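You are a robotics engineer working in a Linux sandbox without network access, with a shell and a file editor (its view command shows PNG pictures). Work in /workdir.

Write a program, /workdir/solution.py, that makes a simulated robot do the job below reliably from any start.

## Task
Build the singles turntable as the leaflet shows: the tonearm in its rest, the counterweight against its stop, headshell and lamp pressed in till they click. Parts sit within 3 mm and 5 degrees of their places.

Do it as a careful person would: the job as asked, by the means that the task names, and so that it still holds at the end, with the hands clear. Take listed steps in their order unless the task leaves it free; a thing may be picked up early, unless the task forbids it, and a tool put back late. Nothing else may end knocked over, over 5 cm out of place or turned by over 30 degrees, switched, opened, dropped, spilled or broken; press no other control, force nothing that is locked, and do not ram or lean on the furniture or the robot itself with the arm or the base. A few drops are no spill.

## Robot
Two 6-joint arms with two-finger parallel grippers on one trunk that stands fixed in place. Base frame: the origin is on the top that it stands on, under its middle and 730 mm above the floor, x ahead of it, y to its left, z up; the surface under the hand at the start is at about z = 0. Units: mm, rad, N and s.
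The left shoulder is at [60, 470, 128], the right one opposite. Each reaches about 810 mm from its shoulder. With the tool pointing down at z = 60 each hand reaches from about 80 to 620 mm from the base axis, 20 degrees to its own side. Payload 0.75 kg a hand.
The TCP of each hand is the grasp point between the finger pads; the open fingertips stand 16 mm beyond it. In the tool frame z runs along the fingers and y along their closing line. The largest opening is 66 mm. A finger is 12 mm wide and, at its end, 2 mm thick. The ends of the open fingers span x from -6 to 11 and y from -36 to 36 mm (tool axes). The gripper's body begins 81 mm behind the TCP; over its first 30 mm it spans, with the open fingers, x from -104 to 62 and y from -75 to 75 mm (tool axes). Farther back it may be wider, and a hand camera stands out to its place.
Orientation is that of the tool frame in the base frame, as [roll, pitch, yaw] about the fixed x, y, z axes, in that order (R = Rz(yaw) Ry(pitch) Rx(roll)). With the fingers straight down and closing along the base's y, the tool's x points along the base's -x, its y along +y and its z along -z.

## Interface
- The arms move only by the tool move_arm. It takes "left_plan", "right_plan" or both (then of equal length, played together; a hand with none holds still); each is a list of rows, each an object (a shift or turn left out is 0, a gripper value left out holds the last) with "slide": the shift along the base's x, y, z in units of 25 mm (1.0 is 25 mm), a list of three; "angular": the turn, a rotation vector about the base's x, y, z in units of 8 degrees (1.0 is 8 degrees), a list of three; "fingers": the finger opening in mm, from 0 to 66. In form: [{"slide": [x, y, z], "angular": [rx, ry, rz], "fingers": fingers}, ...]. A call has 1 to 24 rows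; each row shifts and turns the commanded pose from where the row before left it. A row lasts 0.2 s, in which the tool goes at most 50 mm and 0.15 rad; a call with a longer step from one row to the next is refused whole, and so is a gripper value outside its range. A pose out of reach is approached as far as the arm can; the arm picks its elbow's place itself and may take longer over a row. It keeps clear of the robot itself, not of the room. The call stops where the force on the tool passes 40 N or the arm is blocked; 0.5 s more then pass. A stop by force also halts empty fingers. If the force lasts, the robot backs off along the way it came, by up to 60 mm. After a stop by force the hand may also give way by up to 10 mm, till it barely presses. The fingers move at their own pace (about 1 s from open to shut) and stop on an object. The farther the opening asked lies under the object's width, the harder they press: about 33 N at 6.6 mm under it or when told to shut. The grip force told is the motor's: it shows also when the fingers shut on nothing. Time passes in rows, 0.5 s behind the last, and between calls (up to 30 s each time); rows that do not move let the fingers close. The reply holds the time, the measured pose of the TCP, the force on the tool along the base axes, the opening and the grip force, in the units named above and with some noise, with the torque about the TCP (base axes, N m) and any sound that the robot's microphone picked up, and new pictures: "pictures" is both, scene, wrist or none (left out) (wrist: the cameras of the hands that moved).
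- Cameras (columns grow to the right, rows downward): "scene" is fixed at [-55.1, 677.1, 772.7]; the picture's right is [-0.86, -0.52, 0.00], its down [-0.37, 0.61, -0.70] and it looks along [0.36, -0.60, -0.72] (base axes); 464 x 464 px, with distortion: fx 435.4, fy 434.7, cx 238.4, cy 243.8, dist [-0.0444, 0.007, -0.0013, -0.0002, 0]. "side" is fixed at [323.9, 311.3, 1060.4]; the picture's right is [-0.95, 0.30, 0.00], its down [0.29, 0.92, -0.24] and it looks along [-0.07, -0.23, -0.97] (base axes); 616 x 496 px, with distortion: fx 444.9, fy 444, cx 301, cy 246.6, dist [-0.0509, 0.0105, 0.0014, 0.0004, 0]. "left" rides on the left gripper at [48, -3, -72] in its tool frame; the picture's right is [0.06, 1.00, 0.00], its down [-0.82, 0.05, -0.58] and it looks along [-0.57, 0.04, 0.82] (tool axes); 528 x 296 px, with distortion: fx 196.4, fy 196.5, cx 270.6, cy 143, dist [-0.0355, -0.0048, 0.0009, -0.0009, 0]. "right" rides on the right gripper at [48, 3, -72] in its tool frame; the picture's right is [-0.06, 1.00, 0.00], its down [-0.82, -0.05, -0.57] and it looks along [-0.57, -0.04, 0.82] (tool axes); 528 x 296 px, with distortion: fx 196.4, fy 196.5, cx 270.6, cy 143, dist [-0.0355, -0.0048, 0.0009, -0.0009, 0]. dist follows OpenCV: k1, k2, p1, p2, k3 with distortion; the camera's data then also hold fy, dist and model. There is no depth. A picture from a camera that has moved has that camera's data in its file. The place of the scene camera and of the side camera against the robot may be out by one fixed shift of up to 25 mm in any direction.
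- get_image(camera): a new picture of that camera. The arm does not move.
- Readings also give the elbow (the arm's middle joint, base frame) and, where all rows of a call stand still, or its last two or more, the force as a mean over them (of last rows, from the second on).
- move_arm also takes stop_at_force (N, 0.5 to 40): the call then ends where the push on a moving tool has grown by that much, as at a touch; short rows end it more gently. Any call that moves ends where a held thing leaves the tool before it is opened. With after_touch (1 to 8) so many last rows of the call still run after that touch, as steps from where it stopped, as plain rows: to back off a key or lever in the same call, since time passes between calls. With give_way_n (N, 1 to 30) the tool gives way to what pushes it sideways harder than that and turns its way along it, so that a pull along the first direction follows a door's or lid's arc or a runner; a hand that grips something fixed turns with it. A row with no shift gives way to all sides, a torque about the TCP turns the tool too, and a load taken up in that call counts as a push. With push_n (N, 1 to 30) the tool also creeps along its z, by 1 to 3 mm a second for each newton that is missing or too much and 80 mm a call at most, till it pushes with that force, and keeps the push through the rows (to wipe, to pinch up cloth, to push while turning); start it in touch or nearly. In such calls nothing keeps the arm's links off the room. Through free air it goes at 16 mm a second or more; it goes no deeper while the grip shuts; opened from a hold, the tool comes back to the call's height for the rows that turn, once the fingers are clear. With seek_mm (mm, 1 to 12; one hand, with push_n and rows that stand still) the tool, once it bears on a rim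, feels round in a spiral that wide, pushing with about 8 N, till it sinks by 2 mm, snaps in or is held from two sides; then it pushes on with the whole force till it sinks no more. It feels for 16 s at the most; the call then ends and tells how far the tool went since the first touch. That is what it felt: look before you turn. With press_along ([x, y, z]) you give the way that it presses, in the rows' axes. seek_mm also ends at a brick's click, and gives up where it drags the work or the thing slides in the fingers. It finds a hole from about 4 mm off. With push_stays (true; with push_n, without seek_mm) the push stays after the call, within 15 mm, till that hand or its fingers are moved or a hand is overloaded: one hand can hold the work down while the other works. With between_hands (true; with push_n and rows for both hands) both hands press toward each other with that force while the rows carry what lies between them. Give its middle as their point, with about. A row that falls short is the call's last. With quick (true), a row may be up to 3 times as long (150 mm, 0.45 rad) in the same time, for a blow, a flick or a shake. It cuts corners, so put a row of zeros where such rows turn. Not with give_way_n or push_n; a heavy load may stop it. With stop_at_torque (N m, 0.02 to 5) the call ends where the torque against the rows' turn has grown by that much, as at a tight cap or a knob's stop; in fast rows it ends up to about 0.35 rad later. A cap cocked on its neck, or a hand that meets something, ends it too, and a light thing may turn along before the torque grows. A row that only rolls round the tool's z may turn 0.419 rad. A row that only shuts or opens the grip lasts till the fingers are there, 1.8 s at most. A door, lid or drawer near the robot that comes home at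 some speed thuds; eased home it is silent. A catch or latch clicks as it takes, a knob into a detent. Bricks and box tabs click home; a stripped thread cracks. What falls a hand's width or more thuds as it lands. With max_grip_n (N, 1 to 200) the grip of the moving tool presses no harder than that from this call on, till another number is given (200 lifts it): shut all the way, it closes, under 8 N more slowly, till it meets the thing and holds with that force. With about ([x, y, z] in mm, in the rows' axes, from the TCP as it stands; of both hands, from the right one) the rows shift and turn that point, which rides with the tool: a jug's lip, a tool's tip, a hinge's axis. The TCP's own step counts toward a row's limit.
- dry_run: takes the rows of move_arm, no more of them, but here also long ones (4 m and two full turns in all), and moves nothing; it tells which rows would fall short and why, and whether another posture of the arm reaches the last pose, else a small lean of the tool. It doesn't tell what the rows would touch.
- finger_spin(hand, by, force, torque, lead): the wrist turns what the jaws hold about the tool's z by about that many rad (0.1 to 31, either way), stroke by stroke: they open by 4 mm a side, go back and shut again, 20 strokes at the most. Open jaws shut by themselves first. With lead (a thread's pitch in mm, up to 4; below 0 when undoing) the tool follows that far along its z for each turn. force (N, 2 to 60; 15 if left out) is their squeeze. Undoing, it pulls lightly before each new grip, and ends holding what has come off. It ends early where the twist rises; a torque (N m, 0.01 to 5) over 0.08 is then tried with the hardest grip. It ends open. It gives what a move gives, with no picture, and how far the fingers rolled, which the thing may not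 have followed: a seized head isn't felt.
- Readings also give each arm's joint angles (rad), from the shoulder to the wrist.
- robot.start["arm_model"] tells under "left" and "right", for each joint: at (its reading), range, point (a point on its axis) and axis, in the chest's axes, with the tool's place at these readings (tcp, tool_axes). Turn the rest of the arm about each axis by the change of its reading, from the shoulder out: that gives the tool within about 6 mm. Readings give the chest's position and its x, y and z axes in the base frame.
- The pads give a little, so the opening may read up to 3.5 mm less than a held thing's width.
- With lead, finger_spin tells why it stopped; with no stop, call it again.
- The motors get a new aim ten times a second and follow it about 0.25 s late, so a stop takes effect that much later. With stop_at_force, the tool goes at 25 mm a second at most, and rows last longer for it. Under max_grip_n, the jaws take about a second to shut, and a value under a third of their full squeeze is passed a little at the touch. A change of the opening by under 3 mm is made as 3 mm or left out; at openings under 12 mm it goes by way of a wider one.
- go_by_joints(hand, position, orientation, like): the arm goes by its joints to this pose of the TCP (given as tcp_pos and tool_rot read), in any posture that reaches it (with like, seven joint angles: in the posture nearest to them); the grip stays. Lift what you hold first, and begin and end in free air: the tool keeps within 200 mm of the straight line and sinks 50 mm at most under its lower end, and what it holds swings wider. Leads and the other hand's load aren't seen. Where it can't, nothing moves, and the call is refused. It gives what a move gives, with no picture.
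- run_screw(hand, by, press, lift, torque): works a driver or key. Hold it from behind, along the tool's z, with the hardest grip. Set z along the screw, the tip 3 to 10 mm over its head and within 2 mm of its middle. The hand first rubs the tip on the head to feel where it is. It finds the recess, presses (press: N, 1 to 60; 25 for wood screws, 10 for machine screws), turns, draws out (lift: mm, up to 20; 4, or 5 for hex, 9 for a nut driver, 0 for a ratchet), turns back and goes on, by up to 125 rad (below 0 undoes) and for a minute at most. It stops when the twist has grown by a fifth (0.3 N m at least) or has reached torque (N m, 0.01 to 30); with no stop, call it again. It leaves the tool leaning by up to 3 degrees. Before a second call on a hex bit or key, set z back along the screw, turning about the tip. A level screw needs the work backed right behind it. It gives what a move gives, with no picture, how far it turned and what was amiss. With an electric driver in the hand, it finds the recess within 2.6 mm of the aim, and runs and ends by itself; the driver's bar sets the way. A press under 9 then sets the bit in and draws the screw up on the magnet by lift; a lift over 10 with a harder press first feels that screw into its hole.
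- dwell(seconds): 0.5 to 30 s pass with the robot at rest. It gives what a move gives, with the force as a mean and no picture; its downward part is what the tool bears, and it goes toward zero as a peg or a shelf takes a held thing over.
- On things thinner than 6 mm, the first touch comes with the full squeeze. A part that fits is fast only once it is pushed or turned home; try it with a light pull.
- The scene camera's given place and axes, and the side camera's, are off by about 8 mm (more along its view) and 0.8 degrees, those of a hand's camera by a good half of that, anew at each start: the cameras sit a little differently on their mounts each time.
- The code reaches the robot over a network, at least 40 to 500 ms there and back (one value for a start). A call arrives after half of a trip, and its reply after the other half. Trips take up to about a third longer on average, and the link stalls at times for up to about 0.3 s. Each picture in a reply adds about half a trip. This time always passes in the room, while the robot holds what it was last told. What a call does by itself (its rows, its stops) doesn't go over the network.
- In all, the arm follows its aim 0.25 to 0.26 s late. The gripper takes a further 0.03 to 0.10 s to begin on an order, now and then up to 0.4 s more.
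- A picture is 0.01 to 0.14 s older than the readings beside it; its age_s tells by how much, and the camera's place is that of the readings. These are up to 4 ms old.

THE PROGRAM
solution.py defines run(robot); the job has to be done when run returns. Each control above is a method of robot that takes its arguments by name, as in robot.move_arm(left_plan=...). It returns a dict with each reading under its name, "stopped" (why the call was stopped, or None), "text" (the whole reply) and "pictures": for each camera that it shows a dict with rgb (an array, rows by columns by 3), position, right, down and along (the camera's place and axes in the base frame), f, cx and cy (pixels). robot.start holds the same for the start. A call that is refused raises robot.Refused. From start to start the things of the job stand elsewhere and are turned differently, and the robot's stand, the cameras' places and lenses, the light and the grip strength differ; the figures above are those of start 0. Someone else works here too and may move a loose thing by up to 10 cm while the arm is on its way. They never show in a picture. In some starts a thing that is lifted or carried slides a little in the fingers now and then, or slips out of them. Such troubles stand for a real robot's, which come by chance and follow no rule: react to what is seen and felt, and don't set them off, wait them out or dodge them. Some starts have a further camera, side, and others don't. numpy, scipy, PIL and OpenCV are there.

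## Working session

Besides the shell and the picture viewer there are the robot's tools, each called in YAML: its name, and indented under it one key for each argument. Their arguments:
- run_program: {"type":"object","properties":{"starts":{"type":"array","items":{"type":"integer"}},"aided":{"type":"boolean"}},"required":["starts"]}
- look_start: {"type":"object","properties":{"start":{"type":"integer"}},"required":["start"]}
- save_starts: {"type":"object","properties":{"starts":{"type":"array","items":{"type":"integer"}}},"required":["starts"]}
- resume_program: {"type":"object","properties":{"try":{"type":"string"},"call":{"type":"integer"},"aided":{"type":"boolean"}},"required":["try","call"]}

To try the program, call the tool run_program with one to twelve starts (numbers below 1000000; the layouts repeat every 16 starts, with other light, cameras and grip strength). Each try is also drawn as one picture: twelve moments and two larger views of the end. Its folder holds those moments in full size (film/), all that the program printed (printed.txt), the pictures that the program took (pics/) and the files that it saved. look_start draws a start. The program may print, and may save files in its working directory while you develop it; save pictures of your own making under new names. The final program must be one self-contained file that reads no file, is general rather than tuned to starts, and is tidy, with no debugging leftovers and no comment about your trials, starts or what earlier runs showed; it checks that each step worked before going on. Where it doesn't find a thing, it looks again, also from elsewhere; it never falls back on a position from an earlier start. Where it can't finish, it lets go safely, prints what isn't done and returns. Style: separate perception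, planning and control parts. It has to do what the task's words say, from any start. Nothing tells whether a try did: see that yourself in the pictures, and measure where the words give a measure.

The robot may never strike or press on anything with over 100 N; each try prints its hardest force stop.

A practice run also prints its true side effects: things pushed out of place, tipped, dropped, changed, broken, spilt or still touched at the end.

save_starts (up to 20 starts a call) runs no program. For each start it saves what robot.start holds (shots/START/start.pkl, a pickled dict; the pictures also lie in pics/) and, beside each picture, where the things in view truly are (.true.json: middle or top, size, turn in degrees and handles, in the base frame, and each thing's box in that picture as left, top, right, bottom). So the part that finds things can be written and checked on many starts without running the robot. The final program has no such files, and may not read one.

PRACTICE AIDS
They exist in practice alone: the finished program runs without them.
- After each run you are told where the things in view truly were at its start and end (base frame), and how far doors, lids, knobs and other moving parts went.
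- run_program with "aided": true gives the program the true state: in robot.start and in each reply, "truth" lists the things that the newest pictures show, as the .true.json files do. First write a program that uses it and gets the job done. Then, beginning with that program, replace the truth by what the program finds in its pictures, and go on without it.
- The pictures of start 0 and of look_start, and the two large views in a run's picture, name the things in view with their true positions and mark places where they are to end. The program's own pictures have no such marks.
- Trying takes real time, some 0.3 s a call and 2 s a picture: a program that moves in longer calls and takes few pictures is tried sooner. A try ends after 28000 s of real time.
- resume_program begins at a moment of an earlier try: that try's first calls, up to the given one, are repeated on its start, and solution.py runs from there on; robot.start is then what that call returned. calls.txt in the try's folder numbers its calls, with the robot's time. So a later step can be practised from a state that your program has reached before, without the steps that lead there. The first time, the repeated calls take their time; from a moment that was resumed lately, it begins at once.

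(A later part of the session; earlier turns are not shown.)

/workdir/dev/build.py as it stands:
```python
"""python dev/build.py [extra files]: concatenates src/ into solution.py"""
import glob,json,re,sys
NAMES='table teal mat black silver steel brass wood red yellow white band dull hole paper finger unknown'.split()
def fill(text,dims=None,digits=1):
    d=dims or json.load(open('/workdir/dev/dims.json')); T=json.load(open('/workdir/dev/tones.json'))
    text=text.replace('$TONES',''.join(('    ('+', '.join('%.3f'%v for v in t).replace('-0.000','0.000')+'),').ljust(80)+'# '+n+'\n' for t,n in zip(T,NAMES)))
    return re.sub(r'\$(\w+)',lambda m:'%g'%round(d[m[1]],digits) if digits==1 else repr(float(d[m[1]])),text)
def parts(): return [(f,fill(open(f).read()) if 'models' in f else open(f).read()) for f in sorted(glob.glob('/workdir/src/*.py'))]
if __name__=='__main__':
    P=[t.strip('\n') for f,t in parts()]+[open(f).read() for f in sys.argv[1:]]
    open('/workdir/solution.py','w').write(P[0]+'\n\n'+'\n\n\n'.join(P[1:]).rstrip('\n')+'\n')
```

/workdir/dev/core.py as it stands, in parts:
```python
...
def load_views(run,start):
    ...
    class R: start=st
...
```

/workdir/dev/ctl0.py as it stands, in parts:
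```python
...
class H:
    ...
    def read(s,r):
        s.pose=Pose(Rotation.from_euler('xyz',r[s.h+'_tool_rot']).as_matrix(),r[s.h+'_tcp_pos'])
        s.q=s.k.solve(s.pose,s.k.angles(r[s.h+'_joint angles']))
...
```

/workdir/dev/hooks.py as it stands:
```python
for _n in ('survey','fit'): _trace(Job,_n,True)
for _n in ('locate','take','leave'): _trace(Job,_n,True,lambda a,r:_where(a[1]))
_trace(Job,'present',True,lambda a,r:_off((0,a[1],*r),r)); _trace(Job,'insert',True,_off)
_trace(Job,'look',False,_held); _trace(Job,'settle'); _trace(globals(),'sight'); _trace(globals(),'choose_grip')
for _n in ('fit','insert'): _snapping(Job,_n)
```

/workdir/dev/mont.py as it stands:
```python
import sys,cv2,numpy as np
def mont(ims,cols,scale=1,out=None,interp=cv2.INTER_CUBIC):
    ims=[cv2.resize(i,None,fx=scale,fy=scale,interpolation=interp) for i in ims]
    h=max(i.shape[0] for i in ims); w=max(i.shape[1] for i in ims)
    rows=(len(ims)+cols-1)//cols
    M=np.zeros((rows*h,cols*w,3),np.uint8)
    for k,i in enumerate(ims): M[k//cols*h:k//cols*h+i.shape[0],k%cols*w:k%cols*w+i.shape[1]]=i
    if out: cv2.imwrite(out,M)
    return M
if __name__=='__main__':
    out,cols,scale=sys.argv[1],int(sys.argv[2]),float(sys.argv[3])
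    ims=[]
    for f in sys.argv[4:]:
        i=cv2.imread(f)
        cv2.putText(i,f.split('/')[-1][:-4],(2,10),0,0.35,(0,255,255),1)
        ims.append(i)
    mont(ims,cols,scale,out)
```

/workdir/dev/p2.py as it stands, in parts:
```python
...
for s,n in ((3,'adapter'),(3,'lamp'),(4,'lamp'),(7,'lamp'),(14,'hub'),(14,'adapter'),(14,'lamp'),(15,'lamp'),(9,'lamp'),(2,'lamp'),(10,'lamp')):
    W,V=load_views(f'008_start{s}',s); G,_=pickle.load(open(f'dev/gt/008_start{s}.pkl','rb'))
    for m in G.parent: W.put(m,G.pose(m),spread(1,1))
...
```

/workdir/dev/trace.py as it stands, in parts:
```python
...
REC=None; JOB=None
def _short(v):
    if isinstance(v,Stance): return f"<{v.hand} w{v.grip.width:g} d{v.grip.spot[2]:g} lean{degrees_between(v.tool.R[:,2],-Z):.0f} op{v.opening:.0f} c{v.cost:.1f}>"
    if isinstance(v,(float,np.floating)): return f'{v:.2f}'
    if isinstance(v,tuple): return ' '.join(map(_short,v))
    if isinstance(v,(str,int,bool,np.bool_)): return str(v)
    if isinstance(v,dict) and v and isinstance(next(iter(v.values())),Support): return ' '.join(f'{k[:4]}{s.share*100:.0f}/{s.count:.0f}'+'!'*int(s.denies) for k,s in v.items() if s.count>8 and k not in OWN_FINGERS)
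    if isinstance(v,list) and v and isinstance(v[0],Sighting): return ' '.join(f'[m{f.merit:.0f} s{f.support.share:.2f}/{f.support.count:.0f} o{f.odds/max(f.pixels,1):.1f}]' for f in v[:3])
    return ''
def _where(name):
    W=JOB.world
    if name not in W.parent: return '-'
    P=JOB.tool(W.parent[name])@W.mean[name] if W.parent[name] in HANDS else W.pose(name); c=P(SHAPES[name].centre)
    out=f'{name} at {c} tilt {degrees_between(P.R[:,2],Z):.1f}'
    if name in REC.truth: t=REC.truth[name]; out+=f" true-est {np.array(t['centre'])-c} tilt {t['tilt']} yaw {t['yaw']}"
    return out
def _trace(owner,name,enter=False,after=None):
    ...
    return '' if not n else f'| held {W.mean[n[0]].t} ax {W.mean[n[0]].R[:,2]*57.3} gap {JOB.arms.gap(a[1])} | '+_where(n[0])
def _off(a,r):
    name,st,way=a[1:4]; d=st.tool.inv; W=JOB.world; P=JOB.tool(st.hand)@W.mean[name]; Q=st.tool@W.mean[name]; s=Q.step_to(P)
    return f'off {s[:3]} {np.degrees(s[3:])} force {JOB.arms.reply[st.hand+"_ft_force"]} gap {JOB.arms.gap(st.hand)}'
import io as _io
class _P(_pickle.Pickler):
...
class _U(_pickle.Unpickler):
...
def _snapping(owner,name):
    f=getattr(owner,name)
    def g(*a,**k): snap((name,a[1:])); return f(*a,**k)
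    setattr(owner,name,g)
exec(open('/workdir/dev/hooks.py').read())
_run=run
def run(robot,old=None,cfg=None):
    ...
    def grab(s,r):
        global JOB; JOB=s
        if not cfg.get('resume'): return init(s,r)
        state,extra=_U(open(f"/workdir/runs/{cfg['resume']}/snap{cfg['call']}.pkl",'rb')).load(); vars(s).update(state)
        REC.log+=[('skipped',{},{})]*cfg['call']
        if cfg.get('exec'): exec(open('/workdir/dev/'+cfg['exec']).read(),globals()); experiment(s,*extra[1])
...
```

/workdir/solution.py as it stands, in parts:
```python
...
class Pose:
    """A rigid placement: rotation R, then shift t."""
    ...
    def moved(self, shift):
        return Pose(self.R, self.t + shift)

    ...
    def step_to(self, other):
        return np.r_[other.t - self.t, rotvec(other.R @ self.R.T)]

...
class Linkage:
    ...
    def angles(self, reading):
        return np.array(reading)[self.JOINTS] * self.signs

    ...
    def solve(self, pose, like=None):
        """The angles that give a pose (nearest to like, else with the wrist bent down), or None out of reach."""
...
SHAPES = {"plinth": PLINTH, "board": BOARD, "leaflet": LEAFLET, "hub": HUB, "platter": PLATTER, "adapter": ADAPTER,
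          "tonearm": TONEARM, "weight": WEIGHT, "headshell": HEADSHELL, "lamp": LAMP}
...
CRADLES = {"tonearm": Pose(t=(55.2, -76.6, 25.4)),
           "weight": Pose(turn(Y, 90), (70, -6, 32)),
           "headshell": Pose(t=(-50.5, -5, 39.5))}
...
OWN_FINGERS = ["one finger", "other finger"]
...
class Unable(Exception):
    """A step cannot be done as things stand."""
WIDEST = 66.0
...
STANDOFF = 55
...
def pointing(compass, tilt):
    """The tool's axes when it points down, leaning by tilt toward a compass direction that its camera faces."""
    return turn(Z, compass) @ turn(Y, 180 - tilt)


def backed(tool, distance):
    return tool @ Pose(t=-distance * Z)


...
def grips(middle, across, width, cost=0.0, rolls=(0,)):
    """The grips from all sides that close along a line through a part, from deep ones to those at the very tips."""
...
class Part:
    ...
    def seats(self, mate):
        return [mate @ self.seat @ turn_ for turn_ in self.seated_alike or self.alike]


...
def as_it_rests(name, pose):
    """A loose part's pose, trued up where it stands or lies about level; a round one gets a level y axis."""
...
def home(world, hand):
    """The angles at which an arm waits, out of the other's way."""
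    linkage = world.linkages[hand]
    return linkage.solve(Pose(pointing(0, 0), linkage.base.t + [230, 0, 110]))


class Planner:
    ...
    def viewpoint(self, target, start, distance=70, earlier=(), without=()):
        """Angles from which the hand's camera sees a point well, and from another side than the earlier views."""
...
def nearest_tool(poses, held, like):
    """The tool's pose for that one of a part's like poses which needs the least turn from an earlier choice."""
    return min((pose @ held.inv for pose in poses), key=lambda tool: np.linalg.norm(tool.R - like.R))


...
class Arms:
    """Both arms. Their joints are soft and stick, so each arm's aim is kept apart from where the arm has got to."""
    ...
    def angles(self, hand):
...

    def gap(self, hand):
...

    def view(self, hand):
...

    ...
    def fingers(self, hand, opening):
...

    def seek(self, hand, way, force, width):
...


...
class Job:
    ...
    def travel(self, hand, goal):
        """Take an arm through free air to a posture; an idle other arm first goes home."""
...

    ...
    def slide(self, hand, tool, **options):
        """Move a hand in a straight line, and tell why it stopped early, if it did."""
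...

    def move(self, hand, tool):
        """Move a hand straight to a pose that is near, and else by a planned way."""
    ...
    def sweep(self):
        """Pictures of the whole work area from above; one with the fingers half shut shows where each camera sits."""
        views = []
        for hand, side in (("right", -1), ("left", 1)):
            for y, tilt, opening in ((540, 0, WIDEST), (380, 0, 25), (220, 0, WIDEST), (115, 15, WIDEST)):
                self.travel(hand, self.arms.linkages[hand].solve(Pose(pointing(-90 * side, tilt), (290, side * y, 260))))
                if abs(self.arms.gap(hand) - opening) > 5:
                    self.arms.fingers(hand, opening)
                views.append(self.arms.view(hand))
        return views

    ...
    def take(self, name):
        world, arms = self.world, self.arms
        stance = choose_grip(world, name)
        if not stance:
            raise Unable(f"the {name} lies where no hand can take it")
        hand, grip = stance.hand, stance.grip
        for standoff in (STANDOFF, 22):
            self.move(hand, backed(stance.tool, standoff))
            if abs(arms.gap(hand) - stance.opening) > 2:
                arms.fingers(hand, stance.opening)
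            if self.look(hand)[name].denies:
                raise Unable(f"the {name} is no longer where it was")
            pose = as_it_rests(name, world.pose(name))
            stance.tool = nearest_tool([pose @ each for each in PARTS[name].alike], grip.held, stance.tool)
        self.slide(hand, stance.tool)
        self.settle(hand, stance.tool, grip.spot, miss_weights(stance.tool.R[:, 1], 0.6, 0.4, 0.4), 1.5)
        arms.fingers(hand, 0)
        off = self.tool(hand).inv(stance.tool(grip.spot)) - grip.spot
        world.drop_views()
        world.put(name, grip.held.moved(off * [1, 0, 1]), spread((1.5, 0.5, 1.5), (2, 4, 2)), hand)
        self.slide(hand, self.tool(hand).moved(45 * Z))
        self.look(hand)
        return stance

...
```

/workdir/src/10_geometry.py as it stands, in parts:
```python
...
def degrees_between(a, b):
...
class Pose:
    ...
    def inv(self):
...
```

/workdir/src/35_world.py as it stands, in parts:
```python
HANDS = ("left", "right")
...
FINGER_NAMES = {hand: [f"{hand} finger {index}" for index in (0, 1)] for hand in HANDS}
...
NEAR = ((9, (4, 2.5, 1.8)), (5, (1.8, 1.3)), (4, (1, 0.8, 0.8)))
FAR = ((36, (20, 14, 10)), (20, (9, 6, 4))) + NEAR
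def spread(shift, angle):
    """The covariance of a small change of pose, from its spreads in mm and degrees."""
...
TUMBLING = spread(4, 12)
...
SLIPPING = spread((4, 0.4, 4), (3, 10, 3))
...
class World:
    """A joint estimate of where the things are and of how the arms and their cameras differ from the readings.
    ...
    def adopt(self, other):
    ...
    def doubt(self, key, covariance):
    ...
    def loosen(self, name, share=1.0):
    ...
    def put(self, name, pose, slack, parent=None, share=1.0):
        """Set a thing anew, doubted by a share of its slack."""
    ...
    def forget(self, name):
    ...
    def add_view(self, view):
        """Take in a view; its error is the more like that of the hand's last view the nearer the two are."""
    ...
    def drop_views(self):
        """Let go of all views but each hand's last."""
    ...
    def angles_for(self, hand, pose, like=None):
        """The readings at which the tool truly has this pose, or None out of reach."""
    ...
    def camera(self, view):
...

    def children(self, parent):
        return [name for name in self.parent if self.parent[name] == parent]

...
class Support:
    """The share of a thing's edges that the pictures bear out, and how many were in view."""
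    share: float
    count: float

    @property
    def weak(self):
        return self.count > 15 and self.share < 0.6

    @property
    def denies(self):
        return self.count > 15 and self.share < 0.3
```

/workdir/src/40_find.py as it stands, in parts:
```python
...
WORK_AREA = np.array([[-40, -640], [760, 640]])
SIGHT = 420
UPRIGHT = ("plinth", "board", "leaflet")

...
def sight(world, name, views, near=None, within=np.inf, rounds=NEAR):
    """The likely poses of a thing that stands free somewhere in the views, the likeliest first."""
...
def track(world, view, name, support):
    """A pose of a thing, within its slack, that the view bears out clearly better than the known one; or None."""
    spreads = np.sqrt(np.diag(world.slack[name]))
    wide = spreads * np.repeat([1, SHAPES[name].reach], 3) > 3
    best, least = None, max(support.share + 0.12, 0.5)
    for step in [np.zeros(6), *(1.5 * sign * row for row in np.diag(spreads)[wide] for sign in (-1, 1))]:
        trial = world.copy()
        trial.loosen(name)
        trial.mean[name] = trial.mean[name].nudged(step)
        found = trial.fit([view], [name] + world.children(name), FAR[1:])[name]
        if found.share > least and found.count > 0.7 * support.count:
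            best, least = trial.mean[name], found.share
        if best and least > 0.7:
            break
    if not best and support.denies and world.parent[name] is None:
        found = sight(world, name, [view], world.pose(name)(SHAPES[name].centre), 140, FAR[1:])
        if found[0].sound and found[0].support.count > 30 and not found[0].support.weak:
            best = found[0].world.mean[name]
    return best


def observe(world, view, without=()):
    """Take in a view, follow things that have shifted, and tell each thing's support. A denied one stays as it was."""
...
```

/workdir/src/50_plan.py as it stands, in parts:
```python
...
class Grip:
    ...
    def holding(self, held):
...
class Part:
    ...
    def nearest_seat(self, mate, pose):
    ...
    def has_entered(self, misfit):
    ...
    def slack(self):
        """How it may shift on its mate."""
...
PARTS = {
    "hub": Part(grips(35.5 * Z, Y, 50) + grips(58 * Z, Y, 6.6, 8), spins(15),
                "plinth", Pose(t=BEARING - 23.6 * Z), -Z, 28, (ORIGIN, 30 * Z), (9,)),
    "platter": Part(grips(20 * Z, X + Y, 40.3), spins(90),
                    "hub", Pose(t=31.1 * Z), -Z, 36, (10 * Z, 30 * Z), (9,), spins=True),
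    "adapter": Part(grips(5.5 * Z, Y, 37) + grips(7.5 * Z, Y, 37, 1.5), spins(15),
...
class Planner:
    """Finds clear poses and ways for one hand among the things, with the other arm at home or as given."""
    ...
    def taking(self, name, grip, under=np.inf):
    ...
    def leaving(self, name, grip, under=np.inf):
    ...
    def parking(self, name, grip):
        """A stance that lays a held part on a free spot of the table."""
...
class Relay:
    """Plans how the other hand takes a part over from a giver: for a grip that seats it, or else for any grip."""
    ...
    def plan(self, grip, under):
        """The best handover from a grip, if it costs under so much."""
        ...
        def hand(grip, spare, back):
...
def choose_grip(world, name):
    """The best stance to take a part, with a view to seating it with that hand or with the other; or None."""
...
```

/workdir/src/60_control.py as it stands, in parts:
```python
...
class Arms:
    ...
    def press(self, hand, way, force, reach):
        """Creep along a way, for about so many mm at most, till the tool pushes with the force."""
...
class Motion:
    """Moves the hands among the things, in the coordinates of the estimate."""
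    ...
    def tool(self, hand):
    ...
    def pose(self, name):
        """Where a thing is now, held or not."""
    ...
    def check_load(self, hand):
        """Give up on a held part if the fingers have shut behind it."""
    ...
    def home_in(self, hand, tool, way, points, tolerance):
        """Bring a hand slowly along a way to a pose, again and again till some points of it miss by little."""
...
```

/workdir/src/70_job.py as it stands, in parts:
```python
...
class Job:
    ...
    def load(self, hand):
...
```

```bash
cd /workdir; export OMP_NUM_THREADS=1 OPENBLAS_NUM_THREADS=1; cat > dev/p1.py <<'EOF'
from core import *
def ds(st): return '%s z%.0f d%d lean %.0f c%.1f op%.0f'%(st.hand[0],st.grip.held.inv(st.grip.spot)[2],st.grip.spot[2],degrees_between(st.tool.R[:,2],-Z),st.cost,st.opening)
for s in map(int,sys.argv[1:]):
    W,V=load_views(f'008_start{s}',s); G,_=pickle.load(open(f'dev/gt/008_start{s}.pkl','rb'))
    for n in G.parent: W.put(n,G.pose(n),spread(1,1))
    for n,p in PARTS.items():
        if n in os.environ.get('N','hub adapter lamp'):
            t0=time.time(); st=choose_grip(W,n); o=f'{s} {n} {time.time()-t0:.0f}s '
            if st:
                lv=Planner(W,st.hand).leaving(n,st.grip); o+='take '+ds(st)
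                if lv: o+=' | leave '+ds(lv)
                if not lv or lv.cost>12:
                    W.put(n,st.grip.held,SLIPPING,st.hand); t0=time.time(); h=Relay(W,n,st.hand).plan(st.grip,lv.cost if lv else 40)
                    if h: o+=f' | HAND {time.time()-t0:.0f}s c{h.cost:.1f} '+ds(h.giving)+' > '+ds(h.taking)+' at '+str(h.taking.tool.t.round())+' | '+ds(Planner(W,h.taking.hand).leaving(n,h.taking.grip))
            print(o,flush=True)
        W.put(n,W.pose(p.mate)@p.seat,spread(1,1))
EOF
(timeout 560 python dev/p1.py 2 3 4 7 > /tmp/a.txt 2>&1 & timeout 560 python dev/p1.py 9 10 14 15 > /tmp/b.txt 2>&1; wait); cat /tmp/a.txt /tmp/b.txt
```

```text
2 hub 1s take r z36 d8 lean 0 c0.4 op66 | leave r z36 d8 lean 0 c0.2 op66
2 adapter 32s take r z6 d11 lean 0 c0.0 op55 | HAND 8s c17.5 r z6 d11 lean 90 c1.9 op49 > l z6 d13 lean 90 c1.9 op49 at [340.  18. 198.] | l z6 d13 lean 0 c1.6 op55
2 lamp 8s take r z31 d13 lean 30 c2.9 op32 | leave r z31 d13 lean 60 c10.1 op32
3 hub 2s take l z36 d8 lean 20 c1.3 op66 | leave l z36 d8 lean 20 c1.8 op66
3 adapter 12s take r z8 d13 lean 30 c2.6 op55 | leave r z8 d13 lean 30 c5.1 op55
3 lamp 21s take r z21 d13 lean 15 c3.5 op23 | HAND 1s c16.5 r z21 d13 lean 53 c0.3 op26 > l z37 d13 lean 53 c0.3 op26 at [328.  35. 233.] | l z37 d13 lean 10 c0.2 op32
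4 hub 1s take r z35 d8 lean 10 c0.2 op66 | leave r z35 d8 lean 10 c2.8 op66
4 adapter 13s take r z7 d13 lean 17 c0.8 op55 | leave r z7 d13 lean 20 c2.0 op55
4 lamp 19s take r z17 d11 lean 0 c0.3 op32 | HAND 1s c14.8 r z17 d11 lean 47 c0.2 op26 > l z37 d11 lean 47 c0.2 op26 at [242.  35. 231.] | l z37 d11 lean 0 c0.0 op32
7 hub 2s take r z36 d8 lean 10 c0.2 op66 | leave r z36 d8 lean 10 c3.2 op66
7 adapter 10s take r z8 d13 lean 21 c1.4 op55 | leave r z8 d13 lean 20 c2.5 op55
7 lamp 9s take r z17 d8 lean 1 c2.3 op32 | HAND 1s c16.1 r z17 d8 lean 67 c0.8 op26 > l z37 d11 lean 67 c0.8 op26 at [351.  44. 217.] | l z37 d11 lean 0 c0.0 op32
9 hub 1s take r z35 d8 lean 10 c0.2 op66 | leave r z35 d8 lean 10 c0.9 op66
9 adapter 12s take r z7 d13 lean 14 c0.5 op55 | leave r z7 d13 lean 20 c1.5 op55
9 lamp 25s take r z21 d13 lean 25 c4.6 op23 | HAND 1s c19.0 r z21 d13 lean 45 c0.3 op26 > l z37 d13 lean 45 c0.3 op26 at [246.  26. 241.] | l z37 d13 lean 20 c1.1 op32
10 hub 2s take r z36 d11 lean 1 c0.3 op66 | leave r z36 d11 lean 30 c2.1 op66
10 adapter 15s take l z8 d13 lean 10 c1.9 op55 | leave l z8 d13 lean 10 c0.5 op55
10 lamp 10s take l z26 d11 lean 40 c7.8 op23 | leave l z26 d11 lean 50 c6.6 op32
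14 hub 2s take r z36 d4 lean 10 c1.5 op66 | HAND 1s c12.8 r z36 d4 lean 51 c0.3 op62 > l z36 d8 lean 51 c0.3 op62 at [230.  27. 227.] | l z36 d8 lean 0 c0.2 op66
14 adapter 9s take r z8 d13 lean 30 c2.5 op55 | leave r z8 d13 lean 30 c5.2 op55
14 lamp 26s take r z26 d11 lean 10 c2.2 op32 | HAND 1s c20.4 r z26 d11 lean 51 c0.2 op26 > l z37 d13 lean 51 c0.2 op26 at [235.  38. 229.] | l z37 d13 lean 10 c0.2 op32
15 hub 2s take r z36 d11 lean 27 c1.8 op66 | leave r z36 d11 lean 30 c1.9 op66
15 adapter 12s take r z7 d13 lean 11 c0.2 op55 | leave r z7 d13 lean 20 c1.5 op55
15 lamp 18s take r z26 d13 lean 15 c3.6 op23 | HAND 1s c19.9 r z26 d13 lean 47 c0.2 op26 > l z37 d13 lean 47 c0.2 op26 at [315.  27. 234.] | l z37 d13 lean 0 c0.3 op32
```

```bash
cd /workdir; cat > src/70_job.py <<'EOF'
# ======================================================================================
# The job
# ======================================================================================

class Scout:
    """Takes the hand cameras to where they are needed, and keeps the estimate true."""

    def __init__(self, motion):
        self.motion, self.arms, self.world = motion, motion.arms, motion.world

    def look(self, hand, without=()):
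        self.motion.check_load(hand)
        for name in self.world.children(hand):
            self.world.loosen(name, 0.25)
        return observe(self.world, self.arms.view(hand), without)

    def sweep(self):
        """Pictures of the whole work area from above; one with the fingers half shut shows where each camera sits."""
        views = []
        for hand, side in (("right", -1), ("left", 1)):
            for y, tilt, opening in ((540, 0, WIDEST), (380, 0, 25), (220, 0, WIDEST), (115, 15, WIDEST)):
                tool = Pose(pointing(-90 * side, tilt), (290, side * y, 260))
                self.motion.travel(hand, self.arms.linkages[hand].solve(tool))
                if abs(self.arms.gap(hand) - opening) > 5:
                    self.arms.fingers(hand, opening)
                views.append(self.arms.view(hand))
                self.world.add_view(views[-1])
        self.world.fit(views, sum(FINGER_NAMES.values(), []), FAR[1:])
        return views

    def survey(self):
        """Find the things from above. Of one that is seen only dimly, the likeliest spot is noted."""
        world, views = self.world, self.sweep()
        for name in ("plinth", "board", "leaflet", "platter", "hub", "adapter", "lamp"):
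            if name in world.parent:
                continue
            found = sight(world, name, views, rounds=FAR if name in UPRIGHT else FAR[1:] if name == "platter" else NEAR)
            if found and found[0].sound:
                world.adopt(found[0].world)
                if name == "board":
                    for part, cradle in CRADLES.items():
                        world.put(part, world.pose("board") @ cradle, TUMBLING, share=0.4)
                    world.fit(views, list(CRADLES))
            elif found:
                self.motion.lost[name] = found[0].world.centre(name)

    def look_at(self, target, distance, without=(), earlier=(), hands=HANDS):
        """A view of a spot, from another side than some earlier views; None where no idle hand gets there."""
        eyes = [self.world.camera(view).t for view in earlier]
        options = {hand: Planner(self.world, hand).viewpoint(target, self.arms.angles(hand), distance, eyes, without)
                   for hand in hands}
        hand = min(options, key=lambda hand: options[hand][1])
        if options[hand][0] is None:
            return None
        self.motion.travel(hand, options[hand][0])
        if self.arms.gap(hand) < 45:
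            self.arms.fingers(hand, WIDEST)
        self.support = self.look(hand, without)
        return self.world.views[-1]

    def look_around(self, target, without=(), distance=70):
        first = self.look_at(target, distance, without)
        second = first and self.look_at(target, distance, without, [first], [first.hand])
        return [view for view in (first, second) if view]

    def locate(self, name):
        """Find a thing's pose from close by. Where it is not at its last place, search ever further from there."""
        world = self.world
        last = world.centre(name) if name in world.parent else self.motion.lost.get(name, np.array([300, -200, 0]))
        if self._examine(name, last):
            return
        if not world.children(name):
            world.forget(name)
        spots = sorted(SEARCH_SPOTS, key=lambda spot: np.linalg.norm(spot[:2] - last[:2]))
        for first in range(0, len(spots), 3):
            world.drop_views()
            views = [view for view in (self.look_at(spot, 170, [name]) for spot in spots[first:first + 3]) if view]
            found = views and sight(world, name, views)
            if found and found[0].promising and self._examine(name, found[0].world.centre(name)):
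                return
        raise Unable(f"the {name} is nowhere to be seen")

    def _examine(self, name, spot):
        """Look for a thing at a spot and, if it seems to be nearby, there; tell whether it was found."""
        world = self.world
        for _ in range(3):
            world.drop_views()
            views = self.look_around(np.r_[spot[:2], np.clip(spot[2], 10, 110)], [name], 200 if name in UPRIGHT else 70)
            found = views and sight(world, name, views, spot, 140, FAR if name in UPRIGHT else NEAR)
            if not found or not found[0].promising:
                return False
            spot, last = found[0].world.centre(name), spot
            if np.linalg.norm((spot - last)[:2]) < 30:
                if found[0].sound:
                    world.adopt(found[0].world)
                return found[0].sound
        return False


class Job:
    """The steps of the leaflet, each checked before the next."""

    TRIES = 6

    def __init__(self, robot):
        self.arms = Arms(robot)
        self.world = World(self.arms.linkages, self.arms.mounts)
        self.motion = Motion(self.arms, self.world)
        self.scout = Scout(self.motion)
        self.seated, self.pressed, self.failures = [], set(), dict.fromkeys(PARTS, 0)

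    def holder(self, name):
        return self.world.parent.get(name) if self.world.parent.get(name) in HANDS else None

    def way(self, name):
        return self.world.pose(PARTS[name].mate).R @ PARTS[name].way

    def misfit(self, name):
        return PARTS[name].misfit(self.world.pose(PARTS[name].mate), self.motion.pose(name))

    def back_off(self, hand):
        self.motion.slide(hand, backed(self.motion.tool(hand), STANDOFF))

    # ---- taking

    def grasp(self, name, stance):
        """Close in on a part by sight and shut the fingers on it. Returns its pose in the tool's frame."""
        motion, arms, hand, grip = self.motion, self.arms, stance.hand, stance.grip
        planned = stance.tool
        for standoff in (STANDOFF, 22):
            motion.move(hand, backed(stance.tool, standoff))
            if abs(arms.gap(hand) - stance.opening) > 2:
                arms.fingers(hand, stance.opening)
            support = self.scout.look(hand)[name]
            pose = motion.pose(name) if self.holder(name) else as_it_rests(name, motion.pose(name))
            stance.tool = nearest_tool([pose @ turn_ for turn_ in PARTS[name].alike], grip.held, stance.tool)
            change = np.linalg.norm((planned.step_to(stance.tool) * [1, 1, 1, 30, 30, 30]))
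            if support.denies or change > (25 if self.holder(name) else 10):
                raise Unable(f"the {name} is no longer where it was")
        motion.home_in(hand, stance.tool, stance.tool.R[:, 2], grip.pads, 1.2)
        arms.fingers(hand, 0)
        if not grip.least < arms.gap(hand) < grip.width + 3:
            arms.fingers(hand, stance.opening)
            self.back_off(hand)
            raise Unable(f"the fingers have not got hold of the {name}")
        motion.grips[hand] = grip
        return grip.held.moved((motion.tool(hand).inv(stance.tool(grip.spot)) - grip.spot) * [1, 0, 1])

    def check_hold(self, name, hand):
        if self.scout.look(hand)[name].denies:
            self.failures[name] += 1
            raise Unable(f"the {name} does not lie in the fingers as it should")

    def take(self, name):
        stance = choose_grip(self.world, name)
        if not stance:
            raise Unable(f"the {name} lies where no hand can take it")
        held = self.grasp(name, stance)
        self.world.drop_views()
        self.world.put(name, held, SLIPPING, stance.hand, 0.4)
        self.motion.slide(stance.hand, self.motion.tool(stance.hand).moved(45 * Z))
        self.check_hold(name, stance.hand)

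    def hand_over(self, name, handover):
        giver, taker = handover.giving.hand, handover.taking.hand
        self.motion.travel(giver, self.world.angles_for(giver, handover.giving.tool))
        self.world.drop_views()
        self.check_hold(name, giver)
        self.world.doubt(self.world.views[-1], spread(4, 1))
        held = self.grasp(name, handover.taking)
        self.arms.fingers(giver, handover.giving.opening)
        self.world.put(name, held, SLIPPING, taker, 0.4)
        self.back_off(giver)
        self.check_hold(name, taker)

    def make_ready(self, name):
        """Pass a held part from hand to hand till one can seat it. Returns that hand's stance at the seat."""
        for passes in range(4):
            hand = self.holder(name)
            grip = self.motion.grips[hand].holding(self.world.mean[name])
            stance = Planner(self.world, hand, leeway=1.5).leaving(name, grip, 40)
            if stance and (stance.cost < Relay.COST + 5 or passes):
                return stance
            handover = Relay(self.world, name, hand).plan(grip, stance.cost - 3 if stance else 40)
            if not handover and stance:
                return stance
            handover = handover or Relay(self.world, name, hand, to_seat=False).plan(grip, 40)
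            if not handover:
                break
            self.hand_over(name, handover)
        self.failures[name] += 1
        raise Unable(f"the {name} cannot be seated as it is held")

    # ---- seating

    def present(self, name, stance):
        """Bring a held part, by sight, in line with its seat and just short of its mate."""
        world, motion, part, hand = self.world, self.motion, PARTS[name], stance.hand

        def before(distance):
            stance.tool = nearest_tool(part.seats(world.pose(part.mate)), world.mean[name], stance.tool)
            return stance.tool.moved(-(part.depth + distance) * self.way(name))

        world.drop_views()
        for distance in (18, 9, 9, 9):
            aimed = before(distance)
            motion.move(hand, aimed)
            support = self.scout.look(hand)
            for thing in (name, "plinth", part.mate):
                if support[thing].denies and (thing != "hub" or thing == name):
                    raise Unable(f"the {thing} is not where it was thought to be")
            if distance < 18 and np.linalg.norm(aimed.step_to(before(distance)) * [1, 1, 1, 30, 30, 30]) < 2:
                break
        motion.home_in(hand, before(2), self.way(name), world.mean[name](part.guides), 0.7)

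    def insert(self, name, hand):
        """Push a presented part home. If it does not enter, draw it back."""
        arms, part, way, clicks = self.arms, PARTS[name], self.way(name), self.arms.clicks
        start = self.motion.tool(hand)
        arms.press(hand, way, 4, part.depth + 4)
        if not part.has_entered(self.misfit(name)):
            arms.seek(hand, way, 8)
        for force in part.forces + (None,):
            self.world.loosen("plinth", 0.1)
            self.world.loosen(name, 0.3)
            self.scout.look(hand)
            misfit = self.misfit(name)
            if not part.has_entered(misfit):
                drawn = self.motion.tool(hand).moved(-way * ((self.motion.tool(hand).t - start.t) @ way + 8))
                self.motion.slide(hand, drawn, Motion.SLOW)
                raise Unable(f"the {name} has not gone onto its seat")
            if not force or (arms.clicks > clicks if part.clicks else misfit.short < 1):
                break
            arms.press(hand, self.way(name), force, misfit.short + 8)
        if arms.clicks > clicks or not force:
            self.pressed.add(name)

    def settle(self, name, pose):
        """From now on, take a part to be on its seat, give or take its slack."""
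        part = PARTS[name]
        seat = part.nearest_seat(self.world.pose(part.mate), pose)
        self.world.put(name, self.world.pose("plinth").inv @ seat, part.slack, "plinth", 0.7)

    def release(self, name, stance):
        pose = self.motion.pose(name)
        self.arms.fingers(stance.hand, stance.opening)
        self.world.drop_views()
        self.settle(name, pose)
        self.back_off(stance.hand)
        return self.scout.look(stance.hand)[name]

    def sits(self, name):
        return self.misfit(name).none and (name in self.pressed or not PARTS[name].clicks)

    def fit(self, name):
        """One try at a step of the leaflet, from wherever the part is."""
        if not self.holder(name):
            if "plinth" not in self.world.parent or self.failures[name]:
                self.scout.locate("plinth")
            self.scout.locate(name)
            if self.sits(name):
                self.settle(name, self.world.pose(name))
                return
            self.take(name)
        stance = self.make_ready(name)
        self.present(name, stance)
        self.insert(name, stance.hand)
        if self.release(name, stance).weak or not self.sits(name):
            raise Unable(f"the {name} does not seem to sit right")

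    def put_down(self, name):
        hand = self.holder(name)
        stance = Planner(self.world, hand).parking(name, self.motion.grips[hand].holding(self.world.mean[name]))
        if not stance:
            raise Unable(f"there is no room to put the {name} down")
        self.motion.move(hand, stance.tool.moved(20 * Z))
        self.arms.press(hand, -Z, 3, 30)
        pose = self.motion.pose(name)
        self.arms.fingers(hand, stance.opening)
        self.world.put(name, pose, TUMBLING)
        self.back_off(hand)

    # ---- the whole

    def attempt(self, step, *arguments):
        try:
            step(*arguments)
            return True
        except Unable as trouble:
            print(f"Trouble: {trouble}.")
            return False

    def assemble(self):
        for name, part in PARTS.items():
            while name not in self.seated and self.failures[name] < self.TRIES and part.mate in ["plinth"] + self.seated:
                if self.attempt(self.fit, name):
                    self.seated.append(name)
                    continue
                self.failures[name] += 1
                if self.holder(name) and self.failures[name] >= 2:
                    self.attempt(self.put_down, name)

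    def build(self):
        if not self.world.parent:
            self.scout.survey()
        self.assemble()
        for hand in HANDS:
            self.attempt(self.motion.go_home, hand)
        undone = [name for name in PARTS if name not in self.seated]
        print("Not done: " + ", ".join(undone) + "." if undone else "The turntable is built.")


def run(robot):
    Job(robot).build()
EOF
python - <<'EOF'
def rep(a,b):
    global s
    assert s.count(a)==1,(s.count(a),a); s=s.replace(a,b)
p='src/35_world.py'; s=open(p).read()
rep('''    def children(self''','''    def centre(self, name):
        return self.pose(name)(SHAPES[name].centre)

    def children(self''')
open(p,'w').write(s)
p='src/40_find.py'; s=open(p).read()
rep("world.pose(name)(SHAPES[name].centre), 140","world.centre(name), 140")
rep('''SIGHT = 420
''','''SEARCH_SPOTS = [np.array([x, y, 10]) for x in (70, 200, 330, 460) for y in range(-585, 586, 130)]
SIGHT = 420
''')
rep('''    @property
    def sound(self):''','''    @property
    def promising(self):
        return self.merit > 3 and self.odds > 0

    @property
    def sound(self):''')
open(p,'w').write(s)
p='dev/trace.py'; s=open(p).read()
s=s.replace("if s.count>8 and k not in OWN_FINGERS","if s.count>8 and 'finger' not in k")
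s=s.replace("P=JOB.tool(W.parent[name])@W.mean[name] if W.parent[name] in HANDS else W.pose(name); c=","P=JOB.motion.pose(name); c=")
s=s.replace("    if isinstance(v,(float,np.floating))","    if isinstance(v,Misfit): return f'aside {v.aside:.1f} short {v.short:.1f} tilt {v.tilt:.1f}'\n    if isinstance(v,Support): return f'{v.share*100:.0f}/{v.count:.0f}'\n    if isinstance(v,Handover): return _short(v.giving)+_short(v.taking)+f' c{v.cost:.1f}'\n    if isinstance(v,Pose): return str(v.t)\n    if isinstance(v,(float,np.floating))")
a=s.index("def _off("); b=s.index("import io as _io")
s=s[:a]+s[b:]
s=s.replace("state,extra=_U(open(f\"/workdir/runs/{cfg['resume']}/snap{cfg['call']}.pkl\",'rb')).load(); vars(s).update(state)\n        REC.log+=[('skipped',{},{})]*cfg['call']","state,extra=_U(open(f\"/workdir/runs/{cfg['resume']}/snap{cfg['call']}.pkl\",'rb')).load(); vars(s).update(state)\n        REC.log+=[('skipped',{},{})]*cfg['call']")
open(p,'w').write(s)
open('dev/hooks.py','w').write('''def _mis(a,r): return _short(JOB.misfit(a[1])) if a[1] in JOB.world.parent else ''
def _arm(a,r):
    h=a[1]; W=JOB.world; n=W.children(h)
    return f'{a[3]}N '+(_mis((0,n[0]),0) if n else '')+f' F{a[0].reply[h+"_ft_force"]} gap {a[0].gap(h)}'
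_trace(Scout,'survey',True); _trace(Job,'fit',True); _trace(Scout,'locate',True,lambda a,r:_where(a[1]))
for _n in ('take','hand_over','put_down'): _trace(Job,_n,True,lambda a,r:_where(a[1]))
_trace(Job,'grasp',True,lambda a,r:f'gap {JOB.arms.gap(a[2].hand)}'); _trace(Job,'make_ready'); _trace(Relay,'plan') if 0 else 0
for _n in ('present','insert','release'): _trace(Job,_n,True,_mis)
_trace(Job,'sits',False,lambda a,r:_mis(a,r)+' '+_where(a[1]))
for _n in ('press','seek'): _trace(Arms,_n,False,_arm)
_trace(Scout,'look',False,_held); _trace(Motion,'home_in'); _trace(globals(),'sight'); _trace(globals(),'choose_grip'); _trace(globals(),'track')
for _n in ('fit','present'): _snapping(Job,_n)
''')
EOF
echo '{}' > dev/cfg.json; python dev/build.py dev/trace.py; python -c "
import runpy; runpy.run_path('solution.py')"
```

```text
(no output)
```

run_program:
  starts: [2,4]
  aided: true

```text
start 2: the program ran to its end; ended at 747 s after 311 calls; force stops 1, the hardest at 40 N; side effects: none; picture: runs/017_start2/film.png
truly, at the start (base frame, mm): spoked platter middle [155.0, 270.0, 12.0], turned -92.0 degrees; spindle hub middle [442.0, -92.0, 39.0], turned 60.0 degrees; tonearm middle [324.0, -465.0, 45.0], turned -84.0 degrees; centre adapter middle [319.0, -230.0, 8.0], turned -167.0 degrees; counterweight middle [369.0, -391.0, 32.0], turned -84.0 degrees; headshell middle [228.0, -405.0, 35.0], turned -84.0 degrees; stylus lamp middle [268.0, -314.0, 23.0], turned -73.0 degrees; parts board middle [299.0, -393.0, 31.0], turned -84.0 degrees; turntable plinth middle [275.0, -50.0, 54.0], turned -90.0 degrees
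truly, at the end (base frame, mm): spoked platter middle [279.0, -11.0, 66.0], turned -74.0 degrees; spindle hub middle [279.0, -11.0, 61.0], turned 22.0 degrees; tonearm middle [309.0, -156.0, 91.0], turned -89.0 degrees; centre adapter middle [279.0, -11.0, 86.0], turned -27.0 degrees; counterweight middle [377.0, -155.0, 101.0], turned -89.0 degrees; headshell middle [204.0, -158.0, 97.0], turned -89.0 degrees; stylus lamp middle [250.0, -278.0, 7.0], turned 86.0 degrees; turntable plinth middle [275.0, -51.0, 54.0], turned -89.0 degrees; parts board middle [299.0, -393.0, 31.0], turned -84.0 degrees; turntable leaflet middle [599.0, -9.0, 133.0], turned -87.0 degrees
Trouble: the hub has slipped out of the fingers.
Trouble: the hub has slipped out of the fingers.
Trouble: the lamp has not gone onto its seat.
Trouble: no clear way for the arm.
Trouble: there is no room to put the lamp down.
Trouble: no clear way for the arm.
Trouble: there is no room to put the lamp down.
Trouble: no clear way for the arm.
Trouble: there is no room to put the lamp down.
Trouble: no clear way for the arm.
Trouble: there is no room to put the lamp down.
Trouble: no clear way for the arm.
Trouble: there is no room to put the lamp down.
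Trouble: the lamp has slipped out of the fingers.
Not done: lamp.

start 4: the program ran to its end; ended at 1723 s after 721 calls; force stops 0; side effects: sd lamp on the floor; picture: runs/017_start4/film.png
truly, at the start (base frame, mm): spoked platter middle [334.0, 333.0, 12.0], turned -16.0 degrees; spindle hub middle [358.0, -218.0, 55.0], turned 4.0 degrees; tonearm middle [341.0, -366.0, 45.0], turned -98.0 degrees; centre adapter middle [216.0, -185.0, 17.0], turned -43.0 degrees; counterweight middle [402.0, -305.0, 32.0], turned -98.0 degrees; headshell middle [262.0, -285.0, 35.0], turned -98.0 degrees; stylus lamp middle [291.0, -246.0, 24.0], turned -144.0 degrees; turntable plinth middle [275.0, 50.0, 54.0], turned -90.0 degrees; parts board middle [334.0, -290.0, 31.0], turned -98.0 degrees; turntable leaflet middle [615.0, 52.0, 133.0], turned -91.0 degrees
truly, at the end (base frame, mm): spoked platter middle [282.0, 89.0, 66.0], turned -58.0 degrees; spindle hub middle [282.0, 90.0, 61.0], turned 31.0 degrees; tonearm middle [312.0, -54.0, 91.0], turned -89.0 degrees; centre adapter middle [282.0, 90.0, 86.0], turned -147.0 degrees; counterweight middle [380.0, -54.0, 101.0], turned -89.0 degrees; headshell middle [208.0, -56.0, 97.0], turned -89.0 degrees; stylus lamp middle [402.0, -690.0, -722.0], turned -162.0 degrees; parts board middle [334.0, -290.0, 31.0], turned -98.0 degrees
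Trouble: the headshell has not gone onto its seat.
Trouble: the headshell has not gone onto its seat.
Trouble: there is no room to put the headshell down.
Trouble: the headshell does not seem to sit right.
Trouble: the lamp has not gone onto its seat.
Trouble: the lamp has not gone onto its seat.
Trouble: the lamp is nowhere to be seen.
Trouble: the lamp is nowhere to be seen.
Trouble: the lamp is nowhere to be seen.
Trouble: the lamp is nowhere to be seen.
Not done: lamp.
```

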